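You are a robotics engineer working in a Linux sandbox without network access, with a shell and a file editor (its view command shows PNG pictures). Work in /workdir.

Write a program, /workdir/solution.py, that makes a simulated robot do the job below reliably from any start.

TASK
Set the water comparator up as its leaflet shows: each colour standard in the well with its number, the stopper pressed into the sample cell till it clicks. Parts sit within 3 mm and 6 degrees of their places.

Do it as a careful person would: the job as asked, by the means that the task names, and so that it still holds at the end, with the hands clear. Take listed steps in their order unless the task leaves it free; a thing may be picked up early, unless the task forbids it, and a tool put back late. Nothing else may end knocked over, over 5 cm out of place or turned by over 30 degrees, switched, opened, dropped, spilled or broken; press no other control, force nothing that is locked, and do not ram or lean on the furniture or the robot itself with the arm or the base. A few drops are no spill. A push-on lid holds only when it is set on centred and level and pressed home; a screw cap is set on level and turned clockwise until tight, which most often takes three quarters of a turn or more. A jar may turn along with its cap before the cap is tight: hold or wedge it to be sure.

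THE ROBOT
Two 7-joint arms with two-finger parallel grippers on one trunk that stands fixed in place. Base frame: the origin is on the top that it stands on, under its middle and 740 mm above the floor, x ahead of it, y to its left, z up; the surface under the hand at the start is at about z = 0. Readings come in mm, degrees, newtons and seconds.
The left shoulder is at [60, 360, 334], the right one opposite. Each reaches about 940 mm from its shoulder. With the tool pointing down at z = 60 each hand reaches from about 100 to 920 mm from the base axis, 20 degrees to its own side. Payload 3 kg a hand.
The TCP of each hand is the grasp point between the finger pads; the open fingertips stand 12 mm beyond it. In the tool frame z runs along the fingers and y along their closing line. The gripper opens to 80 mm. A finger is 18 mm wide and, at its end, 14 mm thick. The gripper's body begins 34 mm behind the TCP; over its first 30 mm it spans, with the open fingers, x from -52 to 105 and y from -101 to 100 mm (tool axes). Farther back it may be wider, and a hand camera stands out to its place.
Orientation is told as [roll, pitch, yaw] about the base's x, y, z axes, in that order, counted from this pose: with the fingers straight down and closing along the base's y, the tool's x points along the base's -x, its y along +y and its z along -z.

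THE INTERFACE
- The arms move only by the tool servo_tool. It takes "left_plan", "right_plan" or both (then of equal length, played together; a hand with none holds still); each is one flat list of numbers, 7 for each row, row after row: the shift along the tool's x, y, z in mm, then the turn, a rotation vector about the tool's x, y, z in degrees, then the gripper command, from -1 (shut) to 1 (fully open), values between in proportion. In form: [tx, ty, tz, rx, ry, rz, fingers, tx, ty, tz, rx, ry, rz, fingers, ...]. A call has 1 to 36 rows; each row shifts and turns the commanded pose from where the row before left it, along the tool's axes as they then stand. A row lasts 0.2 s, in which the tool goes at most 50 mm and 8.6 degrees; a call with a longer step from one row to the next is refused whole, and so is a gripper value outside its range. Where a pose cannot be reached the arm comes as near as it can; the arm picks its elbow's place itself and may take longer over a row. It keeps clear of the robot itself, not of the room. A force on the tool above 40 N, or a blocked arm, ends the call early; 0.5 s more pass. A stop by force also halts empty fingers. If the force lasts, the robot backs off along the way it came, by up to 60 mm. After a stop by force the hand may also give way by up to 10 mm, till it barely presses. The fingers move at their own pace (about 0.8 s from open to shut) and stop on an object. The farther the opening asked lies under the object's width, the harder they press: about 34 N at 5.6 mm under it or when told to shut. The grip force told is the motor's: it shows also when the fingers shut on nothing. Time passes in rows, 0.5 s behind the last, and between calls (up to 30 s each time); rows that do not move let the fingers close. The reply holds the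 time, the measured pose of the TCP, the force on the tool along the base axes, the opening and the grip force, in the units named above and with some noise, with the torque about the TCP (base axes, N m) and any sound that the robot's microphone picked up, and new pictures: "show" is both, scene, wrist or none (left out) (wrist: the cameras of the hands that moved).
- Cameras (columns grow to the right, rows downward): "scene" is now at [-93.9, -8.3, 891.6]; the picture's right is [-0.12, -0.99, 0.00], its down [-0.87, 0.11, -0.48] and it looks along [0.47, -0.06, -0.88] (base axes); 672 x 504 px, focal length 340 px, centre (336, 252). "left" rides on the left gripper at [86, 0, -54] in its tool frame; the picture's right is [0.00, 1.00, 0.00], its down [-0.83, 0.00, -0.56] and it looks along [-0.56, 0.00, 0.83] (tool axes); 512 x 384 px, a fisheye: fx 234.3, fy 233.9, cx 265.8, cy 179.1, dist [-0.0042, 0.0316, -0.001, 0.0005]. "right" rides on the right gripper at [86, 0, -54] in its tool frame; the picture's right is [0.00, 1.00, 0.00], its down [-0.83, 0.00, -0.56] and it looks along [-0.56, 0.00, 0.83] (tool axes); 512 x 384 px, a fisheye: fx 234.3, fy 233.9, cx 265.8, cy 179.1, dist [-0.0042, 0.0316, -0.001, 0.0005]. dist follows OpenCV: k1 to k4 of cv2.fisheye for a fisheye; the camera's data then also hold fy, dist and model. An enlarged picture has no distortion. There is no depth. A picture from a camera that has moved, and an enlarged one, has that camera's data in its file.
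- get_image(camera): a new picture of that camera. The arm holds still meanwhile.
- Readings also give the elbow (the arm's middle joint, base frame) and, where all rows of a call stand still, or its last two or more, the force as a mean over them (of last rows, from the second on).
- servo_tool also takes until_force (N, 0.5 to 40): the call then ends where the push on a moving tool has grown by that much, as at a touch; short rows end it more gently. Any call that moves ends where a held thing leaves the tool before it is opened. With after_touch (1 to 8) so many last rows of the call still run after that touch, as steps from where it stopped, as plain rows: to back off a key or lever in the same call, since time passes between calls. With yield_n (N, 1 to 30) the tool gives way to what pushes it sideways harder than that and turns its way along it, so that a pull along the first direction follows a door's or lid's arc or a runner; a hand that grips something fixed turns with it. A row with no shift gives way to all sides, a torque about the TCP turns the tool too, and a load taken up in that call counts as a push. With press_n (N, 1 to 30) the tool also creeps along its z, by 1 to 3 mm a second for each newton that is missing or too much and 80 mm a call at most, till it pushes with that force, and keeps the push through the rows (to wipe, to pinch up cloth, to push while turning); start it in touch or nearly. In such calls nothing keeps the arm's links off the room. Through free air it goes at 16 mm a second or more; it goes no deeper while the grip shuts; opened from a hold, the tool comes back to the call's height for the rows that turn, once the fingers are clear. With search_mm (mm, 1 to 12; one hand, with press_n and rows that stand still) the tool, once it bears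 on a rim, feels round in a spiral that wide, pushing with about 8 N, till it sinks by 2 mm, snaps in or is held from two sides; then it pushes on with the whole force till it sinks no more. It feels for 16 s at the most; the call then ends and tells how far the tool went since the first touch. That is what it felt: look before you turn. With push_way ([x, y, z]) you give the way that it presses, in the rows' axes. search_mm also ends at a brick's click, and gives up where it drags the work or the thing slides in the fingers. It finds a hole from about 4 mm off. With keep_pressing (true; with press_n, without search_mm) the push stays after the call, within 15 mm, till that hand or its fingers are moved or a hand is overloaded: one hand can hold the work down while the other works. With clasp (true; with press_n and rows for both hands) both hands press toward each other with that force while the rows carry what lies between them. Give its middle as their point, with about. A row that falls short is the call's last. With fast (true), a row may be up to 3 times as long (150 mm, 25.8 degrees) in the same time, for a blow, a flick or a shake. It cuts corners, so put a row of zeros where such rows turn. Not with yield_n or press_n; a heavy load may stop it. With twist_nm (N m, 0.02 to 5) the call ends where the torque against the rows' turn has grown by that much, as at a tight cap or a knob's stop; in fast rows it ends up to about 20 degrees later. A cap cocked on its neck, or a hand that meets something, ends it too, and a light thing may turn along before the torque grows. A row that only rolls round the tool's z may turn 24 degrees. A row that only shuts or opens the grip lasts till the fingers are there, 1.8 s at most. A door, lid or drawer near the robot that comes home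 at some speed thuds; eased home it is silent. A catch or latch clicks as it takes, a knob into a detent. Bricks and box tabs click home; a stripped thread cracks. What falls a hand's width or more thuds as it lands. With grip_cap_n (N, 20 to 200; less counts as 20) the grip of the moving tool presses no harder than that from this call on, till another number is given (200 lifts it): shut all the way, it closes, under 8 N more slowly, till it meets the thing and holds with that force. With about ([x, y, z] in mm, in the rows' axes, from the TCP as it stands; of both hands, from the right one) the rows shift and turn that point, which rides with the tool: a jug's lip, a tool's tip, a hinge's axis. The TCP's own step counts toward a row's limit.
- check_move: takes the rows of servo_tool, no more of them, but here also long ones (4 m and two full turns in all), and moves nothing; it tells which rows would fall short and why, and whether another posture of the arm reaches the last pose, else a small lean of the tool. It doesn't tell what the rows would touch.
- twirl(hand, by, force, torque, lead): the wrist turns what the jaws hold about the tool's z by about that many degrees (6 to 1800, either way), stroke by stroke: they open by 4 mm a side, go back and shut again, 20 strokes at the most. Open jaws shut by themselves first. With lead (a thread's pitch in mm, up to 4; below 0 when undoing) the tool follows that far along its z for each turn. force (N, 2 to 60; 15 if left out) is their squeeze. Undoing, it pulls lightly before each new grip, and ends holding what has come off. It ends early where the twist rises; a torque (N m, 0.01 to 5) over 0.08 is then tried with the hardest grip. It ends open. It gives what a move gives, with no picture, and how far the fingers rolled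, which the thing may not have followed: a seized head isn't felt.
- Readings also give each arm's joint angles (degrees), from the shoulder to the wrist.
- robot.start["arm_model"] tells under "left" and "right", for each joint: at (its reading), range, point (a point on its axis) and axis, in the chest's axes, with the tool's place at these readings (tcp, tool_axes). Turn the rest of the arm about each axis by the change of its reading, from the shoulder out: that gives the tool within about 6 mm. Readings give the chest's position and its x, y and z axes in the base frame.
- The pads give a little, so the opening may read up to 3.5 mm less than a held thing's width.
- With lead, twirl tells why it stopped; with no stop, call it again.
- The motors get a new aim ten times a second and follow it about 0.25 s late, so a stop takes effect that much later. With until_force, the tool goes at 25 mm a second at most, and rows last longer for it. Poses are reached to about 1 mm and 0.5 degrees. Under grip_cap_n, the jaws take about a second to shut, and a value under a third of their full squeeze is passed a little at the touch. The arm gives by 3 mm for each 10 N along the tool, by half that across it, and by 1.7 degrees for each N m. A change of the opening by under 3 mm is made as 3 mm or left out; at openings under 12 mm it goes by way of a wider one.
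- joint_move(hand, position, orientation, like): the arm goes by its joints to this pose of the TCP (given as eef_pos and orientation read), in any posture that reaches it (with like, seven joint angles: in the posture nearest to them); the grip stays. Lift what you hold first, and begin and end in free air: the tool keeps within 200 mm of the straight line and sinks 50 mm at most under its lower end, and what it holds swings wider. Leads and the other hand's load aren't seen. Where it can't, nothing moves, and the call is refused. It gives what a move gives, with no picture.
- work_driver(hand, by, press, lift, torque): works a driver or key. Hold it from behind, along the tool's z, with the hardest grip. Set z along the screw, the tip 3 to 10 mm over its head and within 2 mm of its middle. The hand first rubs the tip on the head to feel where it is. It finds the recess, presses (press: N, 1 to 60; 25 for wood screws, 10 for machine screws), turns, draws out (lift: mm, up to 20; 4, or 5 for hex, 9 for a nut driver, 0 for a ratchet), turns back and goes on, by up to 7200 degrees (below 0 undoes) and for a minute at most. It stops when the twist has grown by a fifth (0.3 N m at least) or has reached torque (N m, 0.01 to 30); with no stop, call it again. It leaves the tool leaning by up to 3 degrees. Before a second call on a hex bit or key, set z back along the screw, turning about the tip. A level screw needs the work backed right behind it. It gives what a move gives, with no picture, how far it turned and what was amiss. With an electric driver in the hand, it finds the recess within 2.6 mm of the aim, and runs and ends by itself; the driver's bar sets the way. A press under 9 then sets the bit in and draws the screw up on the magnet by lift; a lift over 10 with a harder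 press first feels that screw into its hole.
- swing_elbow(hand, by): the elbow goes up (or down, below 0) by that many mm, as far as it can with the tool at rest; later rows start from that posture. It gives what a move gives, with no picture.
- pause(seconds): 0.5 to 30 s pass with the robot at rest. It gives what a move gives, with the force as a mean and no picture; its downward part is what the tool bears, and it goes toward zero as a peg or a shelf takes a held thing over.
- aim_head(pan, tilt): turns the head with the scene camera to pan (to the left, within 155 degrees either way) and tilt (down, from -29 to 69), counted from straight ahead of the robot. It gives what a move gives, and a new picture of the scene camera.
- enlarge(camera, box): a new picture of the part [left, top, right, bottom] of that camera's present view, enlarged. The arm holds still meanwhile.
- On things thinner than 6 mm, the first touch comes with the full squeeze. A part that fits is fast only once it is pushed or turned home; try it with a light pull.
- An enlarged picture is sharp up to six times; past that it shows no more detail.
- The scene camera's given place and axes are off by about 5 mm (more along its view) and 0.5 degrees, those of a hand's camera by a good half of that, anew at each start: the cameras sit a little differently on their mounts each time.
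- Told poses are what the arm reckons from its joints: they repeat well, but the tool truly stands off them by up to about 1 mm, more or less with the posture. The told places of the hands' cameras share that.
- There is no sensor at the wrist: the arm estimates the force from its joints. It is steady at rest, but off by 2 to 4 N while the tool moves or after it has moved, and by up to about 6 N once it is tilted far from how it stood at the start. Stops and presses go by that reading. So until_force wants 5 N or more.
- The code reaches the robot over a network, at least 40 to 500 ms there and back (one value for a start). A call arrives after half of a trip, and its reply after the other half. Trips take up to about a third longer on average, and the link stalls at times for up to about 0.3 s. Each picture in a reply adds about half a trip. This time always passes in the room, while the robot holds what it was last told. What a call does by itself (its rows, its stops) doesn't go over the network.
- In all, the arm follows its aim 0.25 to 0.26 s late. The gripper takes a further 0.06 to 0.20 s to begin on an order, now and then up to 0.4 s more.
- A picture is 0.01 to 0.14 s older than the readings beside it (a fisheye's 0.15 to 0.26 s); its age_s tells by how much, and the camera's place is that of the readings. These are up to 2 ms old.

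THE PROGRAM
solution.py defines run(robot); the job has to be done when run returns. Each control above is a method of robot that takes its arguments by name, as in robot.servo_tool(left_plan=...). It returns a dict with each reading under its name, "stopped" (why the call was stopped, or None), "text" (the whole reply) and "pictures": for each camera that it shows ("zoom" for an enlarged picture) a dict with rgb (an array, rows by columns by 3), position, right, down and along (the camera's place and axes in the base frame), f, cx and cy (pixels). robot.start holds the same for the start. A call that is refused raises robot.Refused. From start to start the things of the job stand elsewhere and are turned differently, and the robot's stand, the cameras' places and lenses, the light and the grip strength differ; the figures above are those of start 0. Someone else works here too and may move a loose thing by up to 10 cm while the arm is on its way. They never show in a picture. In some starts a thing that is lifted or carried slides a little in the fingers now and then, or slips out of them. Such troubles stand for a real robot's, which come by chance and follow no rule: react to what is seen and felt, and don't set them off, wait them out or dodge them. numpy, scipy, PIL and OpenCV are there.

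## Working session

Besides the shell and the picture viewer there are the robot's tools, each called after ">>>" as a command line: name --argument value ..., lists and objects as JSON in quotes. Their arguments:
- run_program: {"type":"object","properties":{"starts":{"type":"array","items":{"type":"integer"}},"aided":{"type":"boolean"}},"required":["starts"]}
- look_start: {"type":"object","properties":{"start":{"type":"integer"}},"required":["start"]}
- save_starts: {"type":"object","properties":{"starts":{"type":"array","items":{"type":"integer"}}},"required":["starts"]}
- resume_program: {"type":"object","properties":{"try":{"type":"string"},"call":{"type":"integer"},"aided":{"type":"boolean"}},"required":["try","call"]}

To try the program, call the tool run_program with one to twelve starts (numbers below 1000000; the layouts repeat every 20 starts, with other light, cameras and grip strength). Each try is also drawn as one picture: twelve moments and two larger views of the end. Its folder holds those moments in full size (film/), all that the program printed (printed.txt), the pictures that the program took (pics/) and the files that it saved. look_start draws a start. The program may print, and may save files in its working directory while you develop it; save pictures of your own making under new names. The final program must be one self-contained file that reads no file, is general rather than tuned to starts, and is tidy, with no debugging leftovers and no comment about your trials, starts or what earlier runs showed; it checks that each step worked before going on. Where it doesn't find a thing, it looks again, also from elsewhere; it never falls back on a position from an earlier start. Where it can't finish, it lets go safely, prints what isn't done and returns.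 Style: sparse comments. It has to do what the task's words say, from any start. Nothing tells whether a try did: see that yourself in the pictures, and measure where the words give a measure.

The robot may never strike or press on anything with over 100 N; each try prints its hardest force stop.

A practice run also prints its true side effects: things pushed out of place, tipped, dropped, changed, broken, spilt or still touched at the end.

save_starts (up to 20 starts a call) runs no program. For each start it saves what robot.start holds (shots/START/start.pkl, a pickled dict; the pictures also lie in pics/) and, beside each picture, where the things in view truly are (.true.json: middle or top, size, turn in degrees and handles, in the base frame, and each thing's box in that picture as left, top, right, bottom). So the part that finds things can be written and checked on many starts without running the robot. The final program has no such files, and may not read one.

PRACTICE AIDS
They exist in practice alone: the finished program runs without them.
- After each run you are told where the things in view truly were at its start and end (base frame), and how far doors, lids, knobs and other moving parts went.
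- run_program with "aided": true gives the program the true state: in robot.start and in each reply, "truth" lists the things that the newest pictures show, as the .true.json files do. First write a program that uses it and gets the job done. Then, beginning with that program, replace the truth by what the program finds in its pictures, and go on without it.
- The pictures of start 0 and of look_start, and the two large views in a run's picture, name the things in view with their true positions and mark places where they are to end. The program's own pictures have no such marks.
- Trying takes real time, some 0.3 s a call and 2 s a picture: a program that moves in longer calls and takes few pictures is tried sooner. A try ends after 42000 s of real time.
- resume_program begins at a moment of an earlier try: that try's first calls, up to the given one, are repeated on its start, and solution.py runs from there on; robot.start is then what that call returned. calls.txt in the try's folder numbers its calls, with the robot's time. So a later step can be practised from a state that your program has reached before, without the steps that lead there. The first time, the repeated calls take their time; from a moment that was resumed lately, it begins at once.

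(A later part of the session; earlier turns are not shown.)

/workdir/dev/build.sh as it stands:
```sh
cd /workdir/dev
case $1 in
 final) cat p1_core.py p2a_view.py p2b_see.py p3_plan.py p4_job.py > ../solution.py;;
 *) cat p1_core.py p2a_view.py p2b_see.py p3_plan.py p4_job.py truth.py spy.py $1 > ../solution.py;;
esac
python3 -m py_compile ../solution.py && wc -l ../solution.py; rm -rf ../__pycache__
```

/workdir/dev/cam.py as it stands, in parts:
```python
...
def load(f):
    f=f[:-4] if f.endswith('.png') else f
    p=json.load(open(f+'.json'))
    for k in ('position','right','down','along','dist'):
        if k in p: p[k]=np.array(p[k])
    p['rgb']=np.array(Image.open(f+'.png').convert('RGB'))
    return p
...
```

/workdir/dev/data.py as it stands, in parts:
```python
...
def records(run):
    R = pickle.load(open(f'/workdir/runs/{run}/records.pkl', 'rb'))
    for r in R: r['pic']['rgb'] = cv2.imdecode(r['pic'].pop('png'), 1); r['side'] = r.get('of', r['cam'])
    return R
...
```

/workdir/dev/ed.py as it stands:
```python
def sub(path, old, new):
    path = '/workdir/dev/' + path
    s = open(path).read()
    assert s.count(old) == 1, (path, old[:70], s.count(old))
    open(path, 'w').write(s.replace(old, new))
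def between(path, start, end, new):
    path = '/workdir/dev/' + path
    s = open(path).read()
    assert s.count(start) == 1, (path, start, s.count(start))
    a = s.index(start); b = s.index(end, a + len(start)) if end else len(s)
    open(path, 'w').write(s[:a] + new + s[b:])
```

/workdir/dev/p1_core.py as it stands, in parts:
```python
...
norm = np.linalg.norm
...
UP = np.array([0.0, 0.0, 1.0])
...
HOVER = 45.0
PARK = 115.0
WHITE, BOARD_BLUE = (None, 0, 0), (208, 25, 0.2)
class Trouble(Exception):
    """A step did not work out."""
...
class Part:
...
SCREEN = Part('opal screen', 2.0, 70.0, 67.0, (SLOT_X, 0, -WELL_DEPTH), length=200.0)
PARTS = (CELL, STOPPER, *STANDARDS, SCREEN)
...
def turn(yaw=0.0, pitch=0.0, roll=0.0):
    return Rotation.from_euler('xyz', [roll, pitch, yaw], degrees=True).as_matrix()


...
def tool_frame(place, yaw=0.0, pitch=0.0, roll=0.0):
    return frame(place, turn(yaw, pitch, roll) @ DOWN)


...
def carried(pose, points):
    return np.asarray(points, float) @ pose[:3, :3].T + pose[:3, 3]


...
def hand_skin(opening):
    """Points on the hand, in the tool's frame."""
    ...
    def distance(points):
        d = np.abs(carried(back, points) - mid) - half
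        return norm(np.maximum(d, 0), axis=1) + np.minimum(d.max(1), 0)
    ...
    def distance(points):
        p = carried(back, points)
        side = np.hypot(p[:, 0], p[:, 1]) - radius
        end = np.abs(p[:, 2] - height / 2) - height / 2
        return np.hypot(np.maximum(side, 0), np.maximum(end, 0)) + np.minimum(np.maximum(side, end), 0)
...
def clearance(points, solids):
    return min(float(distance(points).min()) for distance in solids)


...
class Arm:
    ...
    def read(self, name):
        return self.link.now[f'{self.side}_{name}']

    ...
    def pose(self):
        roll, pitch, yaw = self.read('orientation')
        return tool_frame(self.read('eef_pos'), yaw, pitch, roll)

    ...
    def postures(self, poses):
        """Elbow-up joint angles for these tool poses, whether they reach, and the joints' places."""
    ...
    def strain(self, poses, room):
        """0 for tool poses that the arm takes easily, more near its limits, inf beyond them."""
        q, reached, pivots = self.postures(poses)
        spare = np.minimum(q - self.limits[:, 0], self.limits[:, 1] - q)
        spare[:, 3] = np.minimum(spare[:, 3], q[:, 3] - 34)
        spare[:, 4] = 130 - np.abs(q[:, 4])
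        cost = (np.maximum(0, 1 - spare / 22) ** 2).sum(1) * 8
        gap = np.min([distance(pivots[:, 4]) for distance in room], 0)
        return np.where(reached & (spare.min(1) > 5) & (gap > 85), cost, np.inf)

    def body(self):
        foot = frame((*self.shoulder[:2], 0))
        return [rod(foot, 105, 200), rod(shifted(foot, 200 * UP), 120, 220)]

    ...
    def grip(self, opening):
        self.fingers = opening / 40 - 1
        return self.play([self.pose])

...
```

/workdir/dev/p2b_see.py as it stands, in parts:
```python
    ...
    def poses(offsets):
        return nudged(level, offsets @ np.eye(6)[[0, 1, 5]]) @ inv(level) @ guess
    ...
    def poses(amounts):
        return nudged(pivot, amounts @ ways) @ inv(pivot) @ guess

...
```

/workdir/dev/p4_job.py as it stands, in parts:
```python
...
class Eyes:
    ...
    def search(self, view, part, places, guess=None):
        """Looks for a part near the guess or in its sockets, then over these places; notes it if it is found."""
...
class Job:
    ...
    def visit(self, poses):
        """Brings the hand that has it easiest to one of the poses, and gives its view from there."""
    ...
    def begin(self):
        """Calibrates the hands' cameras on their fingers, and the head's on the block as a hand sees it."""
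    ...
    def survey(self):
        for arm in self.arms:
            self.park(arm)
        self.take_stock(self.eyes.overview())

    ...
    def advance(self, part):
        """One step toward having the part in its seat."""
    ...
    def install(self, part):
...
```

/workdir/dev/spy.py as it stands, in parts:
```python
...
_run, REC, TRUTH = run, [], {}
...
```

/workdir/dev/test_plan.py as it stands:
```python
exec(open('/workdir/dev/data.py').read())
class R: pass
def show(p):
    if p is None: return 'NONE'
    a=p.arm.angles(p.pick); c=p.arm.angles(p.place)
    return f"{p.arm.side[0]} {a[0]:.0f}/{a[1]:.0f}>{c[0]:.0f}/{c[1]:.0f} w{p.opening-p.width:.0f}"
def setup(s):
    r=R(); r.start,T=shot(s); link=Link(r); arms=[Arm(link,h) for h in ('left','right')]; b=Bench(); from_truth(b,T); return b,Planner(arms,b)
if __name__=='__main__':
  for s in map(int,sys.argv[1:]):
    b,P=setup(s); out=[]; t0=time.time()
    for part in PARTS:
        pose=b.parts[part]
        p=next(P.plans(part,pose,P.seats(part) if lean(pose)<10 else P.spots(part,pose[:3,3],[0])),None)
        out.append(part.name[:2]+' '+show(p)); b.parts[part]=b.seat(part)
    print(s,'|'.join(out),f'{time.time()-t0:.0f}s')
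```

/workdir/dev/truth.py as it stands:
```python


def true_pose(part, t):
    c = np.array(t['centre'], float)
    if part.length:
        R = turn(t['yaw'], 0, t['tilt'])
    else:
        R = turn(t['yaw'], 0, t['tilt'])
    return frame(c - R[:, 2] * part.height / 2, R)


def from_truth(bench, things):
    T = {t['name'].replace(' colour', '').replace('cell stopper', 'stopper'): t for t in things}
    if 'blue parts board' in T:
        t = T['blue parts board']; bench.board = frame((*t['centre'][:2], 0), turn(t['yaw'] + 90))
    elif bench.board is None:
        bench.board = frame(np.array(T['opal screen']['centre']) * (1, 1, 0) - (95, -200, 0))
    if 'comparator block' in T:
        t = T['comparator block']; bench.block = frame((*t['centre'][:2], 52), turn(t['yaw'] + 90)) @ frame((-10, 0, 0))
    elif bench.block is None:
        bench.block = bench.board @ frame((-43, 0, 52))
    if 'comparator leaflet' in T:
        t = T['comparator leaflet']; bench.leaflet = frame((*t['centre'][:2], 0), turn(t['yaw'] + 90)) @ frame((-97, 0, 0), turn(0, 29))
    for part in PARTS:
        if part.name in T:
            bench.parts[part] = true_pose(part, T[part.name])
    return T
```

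>>> run_program --starts '[0,5,3,10]' --aided true

```text
start 0: the program ran to its end; ended at 365 s after 675 calls; force stops 0; side effects: none; picture: runs/017_start0/film.png
truly, at the start (base frame, mm): orange colour standard middle [367.0, 247.0, 49.0], turned -90.0 degrees; yellow colour standard middle [292.0, 295.0, 49.0], turned -90.0 degrees; green colour standard middle [367.0, 199.0, 49.0], turned -90.0 degrees; teal colour standard middle [292.0, 199.0, 49.0], turned -90.0 degrees; blue colour standard middle [367.0, 295.0, 49.0], turned -90.0 degrees; purple colour standard middle [292.0, 247.0, 49.0], turned -90.0 degrees; sample cell middle [317.0, -313.0, 43.0], turned 125.0 degrees; opal screen middle [442.0, -200.0, 47.0], turned -90.0 degrees; cell stopper middle [410.0, -258.0, 22.0], turned 147.0 degrees; comparator leaflet middle [594.0, -68.0, 133.0], turned -91.0 degrees; blue parts board middle [347.0, 0.0, 18.0], turned -90.0 degrees; comparator block middle [314.0, 0.0, 32.0], turned -90.0 degrees; blue work t-shirt middle [355.0, 568.0, 44.0], its own corners (two of the hem, then the upper outer ends) [[449.0, 577.0, 5.0], [344.0, 548.0, 2.0], [435.0, 697.0, 12.0], [424.0, 508.0, 1.0]], the middle of its top edge [244.0, 600.0, 5.0], 12% lying open
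truly, at the end (base frame, mm): orange colour standard middle [367.0, 247.0, 49.0], turned -90.0 degrees; yellow colour standard middle [292.0, 295.0, 49.0], turned -90.0 degrees; green colour standard middle [367.0, 199.0, 49.0], turned -90.0 degrees; teal colour standard middle [292.0, 199.0, 49.0], turned -90.0 degrees; blue colour standard middle [367.0, 295.0, 49.0], turned -90.0 degrees; purple colour standard middle [292.0, 247.0, 49.0], turned -90.0 degrees; sample cell middle [317.0, -313.0, 43.0], turned 125.0 degrees; opal screen middle [442.0, -200.0, 47.0], turned -90.0 degrees; cell stopper middle [410.0, -258.0, 22.0], turned 147.0 degrees

start 5: the program ran to its end; ended at 152 s after 675 calls; force stops 0; side effects: none; picture: runs/017_start5/film.png
truly, at the start (base frame, mm): orange colour standard middle [367.0, 297.0, 49.0], turned -90.0 degrees; yellow colour standard middle [292.0, 345.0, 49.0], turned -90.0 degrees; green colour standard middle [367.0, 249.0, 49.0], turned -90.0 degrees; teal colour standard middle [292.0, 249.0, 49.0], turned -90.0 degrees; blue colour standard middle [367.0, 345.0, 49.0], turned -90.0 degrees; purple colour standard middle [292.0, 297.0, 49.0], turned -90.0 degrees; sample cell middle [270.0, -145.0, 43.0], turned -80.0 degrees; opal screen middle [442.0, -150.0, 47.0], turned -90.0 degrees; cell stopper middle [345.0, -214.0, 22.0], turned -172.0 degrees; comparator leaflet middle [600.0, -16.0, 133.0], turned -90.0 degrees; comparator block middle [314.0, 50.0, 32.0], turned -90.0 degrees; blue parts board middle [347.0, 50.0, 18.0], turned -90.0 degrees; blue work t-shirt middle [355.0, 617.0, 44.0], its own corners (two of the hem, then the upper outer ends) [[450.0, 627.0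, 5.0], [345.0, 598.0, 2.0], [435.0, 747.0, 12.0], [425.0, 558.0, 1.0]], the middle of its top edge [244.0, 650.0, 5.0], 12% lying open
truly, at the end (base frame, mm): orange colour standard middle [367.0, 297.0, 49.0], turned -90.0 degrees; yellow colour standard middle [292.0, 345.0, 49.0], turned -90.0 degrees; green colour standard middle [367.0, 249.0, 49.0], turned -90.0 degrees; teal colour standard middle [292.0, 249.0, 49.0], turned -90.0 degrees; blue colour standard middle [367.0, 345.0, 49.0], turned -90.0 degrees; purple colour standard middle [292.0, 297.0, 49.0], turned -90.0 degrees; sample cell middle [270.0, -145.0, 43.0], turned -80.0 degrees; opal screen middle [442.0, -150.0, 47.0], turned -90.0 degrees; cell stopper middle [345.0, -214.0, 22.0], turned -172.0 degrees

start 3: the program ran to its end; ended at 120 s after 674 calls; force stops 0; side effects: none; picture: runs/017_start3/film.png
truly, at the start (base frame, mm): orange colour standard middle [367.0, 197.0, 49.0], turned -90.0 degrees; yellow colour standard middle [292.0, 245.0, 49.0], turned -90.0 degrees; green colour standard middle [367.0, 149.0, 49.0], turned -90.0 degrees; teal colour standard middle [292.0, 149.0, 49.0], turned -90.0 degrees; blue colour standard middle [367.0, 245.0, 49.0], turned -90.0 degrees; purple colour standard middle [292.0, 197.0, 49.0], turned -90.0 degrees; sample cell middle [226.0, -281.0, 43.0], turned -61.0 degrees; opal screen middle [442.0, -250.0, 47.0], turned -90.0 degrees; cell stopper middle [409.0, -286.0, 22.0], turned -134.0 degrees; comparator leaflet middle [607.0, -105.0, 133.0], turned -92.0 degrees; comparator block middle [314.0, -50.0, 32.0], turned -90.0 degrees; blue parts board middle [347.0, -50.0, 18.0], turned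 -90.0 degrees
truly, at the end (base frame, mm): orange colour standard middle [367.0, 197.0, 49.0], turned -90.0 degrees; yellow colour standard middle [292.0, 245.0, 49.0], turned -90.0 degrees; green colour standard middle [367.0, 149.0, 49.0], turned -90.0 degrees; teal colour standard middle [292.0, 149.0, 49.0], turned -90.0 degrees; blue colour standard middle [367.0, 245.0, 49.0], turned -90.0 degrees; purple colour standard middle [292.0, 197.0, 49.0], turned -90.0 degrees; sample cell middle [226.0, -281.0, 43.0], turned -61.0 degrees; opal screen middle [442.0, -250.0, 47.0], turned -90.0 degrees; cell stopper middle [409.0, -286.0, 22.0], turned -134.0 degrees

start 10: the program ran to its end; ended at 313 s after 675 calls; force stops 0; side effects: none; picture: runs/017_start10/film.png
truly, at the start (base frame, mm): orange colour standard middle [367.0, 347.0, 49.0], turned -90.0 degrees; yellow colour standard middle [292.0, 395.0, 49.0], turned -90.0 degrees; green colour standard middle [367.0, 299.0, 49.0], turned -90.0 degrees; teal colour standard middle [292.0, 299.0, 49.0], turned -90.0 degrees; blue colour standard middle [367.0, 395.0, 49.0], turned -90.0 degrees; purple colour standard middle [292.0, 347.0, 49.0], turned -90.0 degrees; sample cell middle [236.0, -130.0, 43.0], turned 103.0 degrees; opal screen middle [442.0, -100.0, 47.0], turned -90.0 degrees; cell stopper middle [393.0, -209.0, 22.0], turned -7.0 degrees; comparator leaflet middle [612.0, 71.0, 133.0], turned -85.0 degrees; comparator block middle [314.0, 100.0, 32.0], turned -90.0 degrees; blue parts board middle [347.0, 100.0, 18.0], turned -90.0 degrees; blue work t-shirt middle [355.0, 668.0, 44.0], its own corners (two of the hem, then the upper outer ends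) [[449.0, 677.0, 5.0], [344.0, 648.0, 2.0], [435.0, 797.0, 12.0], [424.0, 608.0, 1.0]], the middle of its top edge [244.0, 700.0, 5.0], 12% lying open
truly, at the end (base frame, mm): orange colour standard middle [367.0, 347.0, 49.0], turned -90.0 degrees; yellow colour standard middle [292.0, 395.0, 49.0], turned -90.0 degrees; green colour standard middle [367.0, 299.0, 49.0], turned -90.0 degrees; teal colour standard middle [292.0, 299.0, 49.0], turned -90.0 degrees; blue colour standard middle [367.0, 395.0, 49.0], turned -90.0 degrees; purple colour standard middle [292.0, 347.0, 49.0], turned -90.0 degrees; sample cell middle [236.0, -130.0, 43.0], turned 103.0 degrees; opal screen middle [442.0, -100.0, 47.0], turned -90.0 degrees; cell stopper middle [393.0, -209.0, 22.0], turned -7.0 degrees
```

```bash
cd /workdir; cat > dev/t22.py <<'E'
exec(open('/workdir/dev/test_plan.py').read().split("if __name__")[0])
import re, collections
b,PL=setup(0); A={a.side:a for a in PL.arms}
D={}
for s in (0,5,3,10):
    out=pickle.load(open(f'/workdir/runs/017_start{s}/keep.pkl','rb'))
    rows=[]; why=collections.Counter()
    for side in A:
        o=[x for x in out if x[0]==side]; arm=A[side]; other=A['left' if side=='right' else 'right']
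        q,ok,piv=arm.postures([x[2] for x in o])
        for x,pv in zip(o,piv):
            t=' '.join(x[4]); m=re.search(r'fall short: row ([\d, ]+) \(row \d+: ([^;]*);',t)
            bad=bool(m) and x[3] in [int(v) for v in m[1].split(',')]
            why[m[2][:30] if m else 'ok']+=1
            if m and 'other arm' not in m[2]: continue
            P=x[2]; sh=other.shoulder
            fore=pv[3]+np.linspace(0,1,12)[:,None]*(pv[4]-pv[3])
            def ax(p):
                p=np.atleast_2d(p); return np.hypot(norm((p-sh)[:,:2],axis=1),np.maximum(0,p[:,2]-sh[2])).min()
            pt=lambda p: norm(np.atleast_2d(p)-sh,axis=1).min()
            rows.append((bad, pt(fore), pt(pv[5]), pt(pv[6]), pt(carried(P,(0,0,-150))), ax(carried(P,hand_skin(80))[carried(P,hand_skin(80))[:,2]<999]), ax(carried(P,[(0,y,-65) for y in (-90,0,90)])), ax(P[:3,3]), pv[5][2]))
    D[out[0][1]]=R_=np.array(rows); print(out[0][1],len(R_),R_[:,0].mean().round(2),dict(why))
pickle.dump(D,open('/tmp/keep.pkl','wb'))
names='fore w5 j7 flange skin body tcp'.split()
for k,R_ in D.items():
    print(k,' '.join(f'{n}: okmin {R_[R_[:,0]==0,i+1].min():.0f}' for i,n in enumerate(names)))
print(A['left'].pivots)
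E
python3 dev/t22.py
```

```text
90 571 0.24 {'ok': 432, "the arm would meet the robot's": 79, 'the arm would meet the other a': 139}
115 555 0.19 {'ok': 447, "the arm would meet the robot's": 95, 'the arm would meet the other a': 108}
140 554 0.14 {'ok': 476, 'the arm would meet the other a': 78, "the arm would meet the robot's": 96}
160 563 0.15 {'ok': 478, 'the arm would meet the other a': 85, "the arm would meet the robot's": 87}
90 fore: okmin 194 w5: okmin 196 j7: okmin 181 flange: okmin 163 skin: okmin 47 body: okmin 91 tcp: okmin 141
115 fore: okmin 194 w5: okmin 196 j7: okmin 181 flange: okmin 163 skin: okmin 47 body: okmin 91 tcp: okmin 141
140 fore: okmin 181 w5: okmin 181 j7: okmin 167 flange: okmin 146 skin: okmin 46 body: okmin 91 tcp: okmin 140
160 fore: okmin 181 w5: okmin 181 j7: okmin 161 flange: okmin 144 skin: okmin 46 body: okmin 91 tcp: okmin 140
[[ 59.86 360.02 334.  ]
 [ 59.86 360.02 334.  ]
 [-40.94 346.38 633.2 ]
 [ 34.47 323.41 657.6 ]
 [384.1  254.25 492.5 ]
 [384.1  254.25 492.5 ]
 [471.1  240.49 385.5 ]]
```

```bash
cd /workdir; cat > dev/t23.py <<'E'
exec(open('/workdir/dev/test_plan.py').read().split("if __name__")[0])
import re, collections
b,PL=setup(0); A={a.side:a for a in PL.arms}
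def seg(p,a,b):
    t=np.clip(((p-a)@(b-a))/((b-a)@(b-a)+1e-9),0,1); return norm(p-a-t[:,None]*(b-a),axis=1).min()
for s in (0,5,3,10):
    out=pickle.load(open(f'/workdir/runs/017_start{s}/keep.pkl','rb'))
    rows=[]; why=collections.Counter()
    for side in A:
        o=[x for x in out if x[0]==side]; arm=A[side]; other=A['left' if side=='right' else 'right']
        pb=o[0][1]*other.sign; pk=other.postures([tool_frame(other.shoulder*(1,1,0)+turn(pb)@(420,0,350),pb)])[2][0]
        q,ok,piv=arm.postures([x[2] for x in o])
        for x,pv in zip(o,piv):
            t=' '.join(x[4]); m=re.search(r'fall short: row ([\d, ]+) \(row \d+: ([^;]*);',t)
            bad=bool(m) and x[3] in [int(v) for v in m[1].split(',')]
            why[m[2][:60] if m else 'ok']+=1
            P=x[2]; sh=other.shoulder
            fore=pv[3]+np.linspace(0,1,12)[:,None]*(pv[4]-pv[3])
            wr=np.vstack([fore,pv[6],carried(P,(0,0,-150))])
            hand=carried(P,[(0,y,-65) for y in (-90,-45,0,45,90)]+[(90,0,-65),(0,0,0),(0,0,-150)])
            rows.append((0 if not bad else 1 if 'other arm' in m[2] else 2, seg(wr,sh,pk[2]), seg(hand,sh*(1,1,0),sh), seg(hand,sh,pk[2])))
    R_=np.array(rows); print(out[0][1],dict(why) if s==0 else '')
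    for lo,hi in ((0,150),(150,175),(175,200),(200,225),(225,250),(250,275),(275,999)):
        print(f' wrist {lo:3d}',end=' ')
        for l2,h2 in ((0,120),(120,140),(140,160),(160,180),(180,200),(200,220),(220,999)):
            m=(R_[:,1]>=lo)&(R_[:,1]<hi)&(R_[:,2]>=l2)&(R_[:,2]<h2)
            print(f'{(R_[m,0]==1).sum():2d}+{(R_[m,0]==2).sum():2d}/{m.sum():<3d}',end=' ')
        print()
E
python3 dev/t23.py
```

```text
90 {'ok': 432, "the arm would meet the robot's body": 79, 'the arm would meet the other arm': 139}
 wrist   0 32+ 1/33   8+ 0/8    3+ 0/3    1+ 0/1    0+ 0/0    0+ 0/0    0+ 0/0   
 wrist 150 17+10/32   4+ 0/5    8+ 0/9    1+ 0/2    1+ 0/1    0+ 0/0    0+ 0/0   
 wrist 175 16+19/42  10+ 6/18   5+ 1/7    7+ 0/8    2+ 0/3    1+ 0/1    0+ 0/0   
 wrist 200  3+20/31   4+ 2/13   4+ 0/15   3+ 0/11   2+ 0/8    1+ 0/5    0+ 0/0   
 wrist 225  0+17/18   2+ 1/16   1+ 1/21   1+ 0/14   1+ 0/9    1+ 0/6    0+ 0/5   
 wrist 250  0+ 1/1    0+ 0/4    0+ 0/11   0+ 0/18   0+ 0/17   0+ 0/12   0+ 0/14  
 wrist 275  0+ 0/0    0+ 0/0    0+ 0/5    0+ 0/17   0+ 0/18   0+ 0/43   0+ 0/145 
115 
 wrist   0 32+ 2/34   8+ 2/10   3+ 0/3    2+ 0/2    0+ 0/0    0+ 0/0    0+ 0/0   
 wrist 150 15+16/34   4+ 0/5    7+ 0/9    1+ 0/2    1+ 0/1    0+ 0/0    0+ 0/0   
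 wrist 175 10+24/42   7+ 6/18   4+ 0/6    4+ 0/7    1+ 0/3    0+ 0/2    0+ 0/0   
 wrist 200  0+23/29   2+ 1/12   1+ 0/17   2+ 0/12   2+ 0/9    2+ 0/5    0+ 0/0   
 wrist 225  0+17/18   0+ 2/16   0+ 1/19   0+ 0/15   0+ 0/11   0+ 0/6    0+ 0/8   
 wrist 250  0+ 1/1    0+ 0/4    0+ 0/10   0+ 0/17   0+ 0/15   0+ 0/13   0+ 0/14  
 wrist 275  0+ 0/0    0+ 0/0    0+ 0/5    0+ 0/16   0+ 0/17   0+ 0/42   0+ 0/141 
140 
 wrist   0 32+ 5/37   6+ 3/10   3+ 0/3    2+ 0/2    1+ 0/1    0+ 0/0    0+ 0/0   
 wrist 150 14+14/33   3+ 0/6    7+ 0/11   0+ 0/4    0+ 0/0    0+ 0/0    0+ 0/0   
 wrist 175  4+23/40   2+ 6/19   2+ 1/4    1+ 0/5    0+ 0/5    0+ 0/2    0+ 0/0   
 wrist 200  0+21/28   0+ 2/11   0+ 0/19   0+ 0/14   0+ 0/8    1+ 0/6    0+ 0/1   
 wrist 225  0+17/18   0+ 2/15   0+ 1/18   0+ 0/14   0+ 0/11   0+ 0/6    0+ 0/9   
 wrist 250  0+ 1/1    0+ 0/4    0+ 0/10   0+ 0/18   0+ 0/13   0+ 0/14   0+ 0/15  
 wrist 275  0+ 0/0    0+ 0/0    0+ 0/5    0+ 0/14   0+ 0/18   0+ 0/39   0+ 0/139 
160 
 wrist   0 33+ 4/37   5+ 3/9    3+ 0/4    2+ 0/2    1+ 0/1    0+ 0/0    0+ 0/0   
 wrist 150 17+11/33   3+ 0/7    6+ 0/10   0+ 0/4    0+ 0/0    0+ 0/0    0+ 0/0   
 wrist 175  7+21/40   4+ 4/18   2+ 0/5    2+ 0/5    0+ 0/4    0+ 0/2    0+ 0/0   
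 wrist 200  0+21/28   0+ 2/11   0+ 0/17   0+ 0/14   0+ 0/8    0+ 0/6    0+ 0/1   
 wrist 225  0+17/18   0+ 2/15   0+ 1/19   0+ 0/13   0+ 0/11   0+ 0/6    0+ 0/8   
 wrist 250  0+ 1/1    0+ 0/4    0+ 0/11   0+ 0/17   0+ 0/14   0+ 0/12   0+ 0/15  
 wrist 275  0+ 0/0    0+ 0/0    0+ 0/5    0+ 0/15   0+ 0/19   0+ 0/40   0+ 0/141 
```

```bash
cd /workdir; cat > dev/t24.py <<'E'
exec(open('/workdir/dev/test_plan.py').read().split("if __name__")[0])
import re, collections
b,PL=setup(0); A={a.side:a for a in PL.arms}
for s in (5,3):
    out=pickle.load(open(f'/workdir/runs/017_start{s}/keep.pkl','rb'))
    rows=[]
    for side in A:
        o=[x for x in out if x[0]==side]; arm=A[side]; other=A['left' if side=='right' else 'right']
        q,ok,piv=arm.postures([x[2] for x in o])
        for x,pv in zip(o,piv):
            t=' '.join(x[4]); m=re.search(r'fall short: row ([\d, ]+) \(row \d+: ([^;]*);',t)
            bad=bool(m) and x[3] in [int(v) for v in m[1].split(',')]
            P=x[2]; sh=other.shoulder
            wr=np.array([pv[3]*.3+pv[4]*.7,pv[4],pv[6]])
            rows.append((bad, norm((wr-sh)[:,:2],axis=1).min(), clearance(carried(P,hand_skin(40)),other.body())))
    R_=np.array(rows); print(out[0][1])
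    for lo,hi in ((0,150),(150,175),(175,190),(190,205),(205,220),(220,235),(235,250),(250,265),(265,999)):
        print(f' wrist {lo:3d}',end=' ')
        for l2,h2 in ((-99,-20),(-20,0),(0,15),(15,30),(30,60),(60,999)):
            m=(R_[:,1]>=lo)&(R_[:,1]<hi)&(R_[:,2]>=l2)&(R_[:,2]<h2)
            print(f'{(R_[m,0]==1).sum():2d}/{m.sum():<3d}',end=' ')
        print()
E
python3 dev/t24.py
```

```text
115
 wrist   0 59/59   0/0    0/0    0/0    0/0    0/0   
 wrist 150 61/69   4/7    0/1    0/0    0/0    0/0   
 wrist 175 26/40   9/13   1/5    0/0    0/0    0/0   
 wrist 190  7/18  14/26   2/12   0/1    0/0    0/0   
 wrist 205  1/5    2/13   0/11   0/8    0/6    0/0   
 wrist 220  0/1    0/7    0/17   2/14   2/10   0/0   
 wrist 235  0/0    0/2    0/6    0/11   0/14   0/4   
 wrist 250  0/0    0/0    0/2    0/9    0/33   0/10  
 wrist 265  0/0    0/0    0/0    0/3    0/25   0/175 
140
 wrist   0 56/58   0/0    0/0    0/0    0/0    0/0   
 wrist 150 59/70   3/7    0/1    0/0    0/0    0/0   
 wrist 175 22/40   8/13   1/5    0/0    0/0    0/0   
 wrist 190  1/18   9/26   1/12   0/1    0/0    0/0   
 wrist 205  0/5    1/14   0/10   0/8    0/6    0/0   
 wrist 220  0/1    0/7    0/15   0/16   0/10   0/0   
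 wrist 235  0/0    0/2    0/6    0/11   0/14   0/4   
 wrist 250  0/0    0/0    0/2    0/9    0/33   0/10  
 wrist 265  0/0    0/0    0/0    0/3    0/25   0/175 
```

```bash
cd /workdir; python3 - <<'E'
exec(open('dev/ed.py').read())
sub('p1_core.py', "PARK = 115.0", "PARK = 135.0")
sub('p1_core.py', """        cost = (np.maximum(0, 1 - spare / 22) ** 2).sum(1) * 8
        gap = np.min([distance(pivots[:, 4]) for distance in room], 0)
        return np.where(reached & (spare.min(1) > 5) & (gap > 85), cost, np.inf)
""", """        from_other = norm((pivots[:, 4:] - self.shoulder * (1, -1, 1))[..., :2], axis=2).min(1)
        spare = np.column_stack([spare, (from_other - 180) / 3])
        cost = (np.maximum(0, 1 - spare / 22) ** 2).sum(1) * 8
        from_room = np.min([distance(pivots[:, 4]) for distance in room], 0)
        return np.where(reached & (spare.min(1) > 5) & (from_room > 85), cost, np.inf)
""")
E
python3 dev/test_plan.py 17 9 19 6 10 7| cut -c1-230; grep -n -A6 'left the tool' runs/014_start6/log.txt | cut -c1-170; python3 - <<'E'
exec(open('/workdir/dev/data.py').read())
R=records('014_start6')
print([(i,r['cam']) for i,r in enumerate(R) if i>44 and i<70])
print(R[-1]['truth']['opal screen'])
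E
```

```text
17 sa l 30/12>15/12 w18|st l -180/25>-15/25 w18|or r 0/0>0/0 w18|ye r 0/0>0/0 w18|gr r 0/0>0/0 w18|te r 0/12>0/12 w18|bl r 0/12>0/12 w18|pu r 0/25>0/25 w18|op l -90/0>-90/0 w18 3s
9 sa l 0/12>-0/12 w18|st l 0/0>-0/0 w18|or r 0/0>0/0 w18|ye r 0/0>0/0 w18|gr r 0/0>0/0 w18|te r 0/0>0/0 w18|bl r 0/12>0/12 w18|pu r 0/12>0/12 w18|op l -90/0>-90/0 w18 2s
19 sa l -90/-12>-15/-12 w18|st l -15/-12>-15/-12 w18|or r 0/0>0/0 w18|ye r 0/0>0/0 w18|gr r 0/0>0/0 w18|te r 0/12>0/12 w18|bl r 0/12>0/12 w18|pu r 0/25>0/25 w18|op l -90/0>-90/0 w18 3s
6 sa l -30/12>-15/12 w18|st l 45/35>15/35 w18|or r 0/0>0/0 w18|ye r 0/0>0/0 w18|gr l 0/12>-0/12 w18|te l -15/25>-15/25 w18|bl l -15/25>-15/25 w18|pu l -15/25>-15/25 w18|op l -90/0>-90/0 w18 3s
10 sa l -15/12>-15/12 w18|st l -105/12>-15/12 w18|or r 0/0>0/0 w18|ye r 30/0>30/0 w18|gr r 0/0>0/0 w18|te r 0/0>0/0 w18|bl r 15/-12>15/-12 w18|pu r 15/0>15/0 w18|op r 90/0>90/0 w18 3s
7 sa l -15/12>-15/12 w18|st l -150/12>-15/12 w18|or r 0/0>0/0 w18|ye r 0/12>0/12 w18|gr r 0/0>0/0 w18|te r 0/0>0/0 w18|bl r 0/0>0/0 w18|pu r 0/0>0/0 w18|op r 90/0>90/0 w18 2s
105:      #156 servo_tool 324.1 left [322.3, -174.5, 131.3] F [-1.0, -0.7, -0.2] w 0.0 ['stopped in row 9 (left hand): the held thing left the tool; the commanded pose is
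106-the opal screen slipped out of the fingers; looking again
107-  [48] overview board [ 293.9 -103.6] block [ 253.6 -100.3   51.1] -0.01 
108-  [48] best opal screen n4 [ 385.5 -307.5   47. ] lean 0 fit 0.45 err [ 41.5 -97.5  33. ] ax 90 
109-  [48] best opal screen n8 [ 284.9 -552.3   35. ] lean 0 fit 0.70 err [ -59.1 -342.3   21. ] ax 90 
110-  [48] take_stock missing [] done 8 (9s)
111-neither hand can take the opal screen; looking again
[(45, 'scene'), (46, 'zoom'), (47, 'zoom'), (48, 'zoom'), (49, 'scene'), (50, 'zoom'), (51, 'zoom'), (52, 'zoom'), (53, 'scene'), (54, 'zoom'), (55, 'zoom'), (56, 'zoom'), (57, 'scene'), (58, 'zoom'), (59, 'zoom'), (60, 'zoom'), (61, 'scene'), (62, 'zoom'), (63, 'zoom'), (64, 'zoom'), (65, 'scene'), (66, 'zoom'), (67, 'zoom'), (68, 'zoom'), (69, 'scene')]
{'name': 'opal screen', 'centre': [344.0, -210.0, 14.0], 'size': [200.0, 4.0, 70.0], 'yaw': -91.0, 'tilt': 90, 'foot_top_z': [12.0, 16.0]}
```

```bash
cd /workdir; cat > dev/drop.py <<'E'

# ---- dev: forced drops.  DROPS: part -> travel (mm) after which the fingers open
DROPS, _trav = {}, {}
_play = Arm.play
def _play2(self, poses, show='none', **o):
    part = self.load and self.load.part
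    if part in DROPS and not o.get('until_force'):
        last = self.pose
        for k, p in enumerate(poses[:32]):
            _trav[part] = _trav.get(part, 0) + gap(last, p); last = p
            if _trav[part] > DROPS[part]:
                rows = np.array(self.rows(poses[:k + 3])).reshape(-1, 7)
                rows[k:, 6] = min(1, (self.load.width + 14) / 40 - 1)
                self.link('servo_tool', **{self.side + '_plan': rows.ravel().tolist()})
                self.link('pause', seconds=0.6); self.load = None; del DROPS[part]; self.grip(0)
                print(f'DROPPED {part.name} after {_trav[part]:.0f} mm at {self.pose[:3, 3]}')
                raise Trouble(f'the {part.name} slipped out of the fingers')
    return _play(self, poses, show, **o)
Arm.play = _play2
def _rng(robot): return np.random.default_rng(int(abs(robot.start['pictures']['scene']['position'][0]) * 1000 + robot.start['pictures']['scene']['rgb'][::7, ::7].sum()))
E
cat > dev/x_drop1.py <<'E'

def _run(robot):
    rng = _rng(robot); DROPS[SCREEN] = rng.uniform(30, 270)
    job = Job(robot); job.begin()
    for part in PARTS[:-1]: job.install(part)
    try: job.advance(SCREEN)
    except Trouble as t: print(t)
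    job.survey(); T = TRUTH['opal screen']; print('SCREEN', T, 'call', job.link.n)
    c = np.array(T['centre'])
    for yaws, h in (((0, 20, -20), 130), ((90, -90), 130), ((T['yaw'], T['yaw'] + 180), 80)):
        try: job.visit([tool_frame(c + h * UP, y) for y in yaws])
        except Trouble as t: print(t)
E
cat dev/drop.py dev/x_drop1.py > dev/x.py; sh dev/build.sh x.py
```

```text
1690 ../solution.py
```

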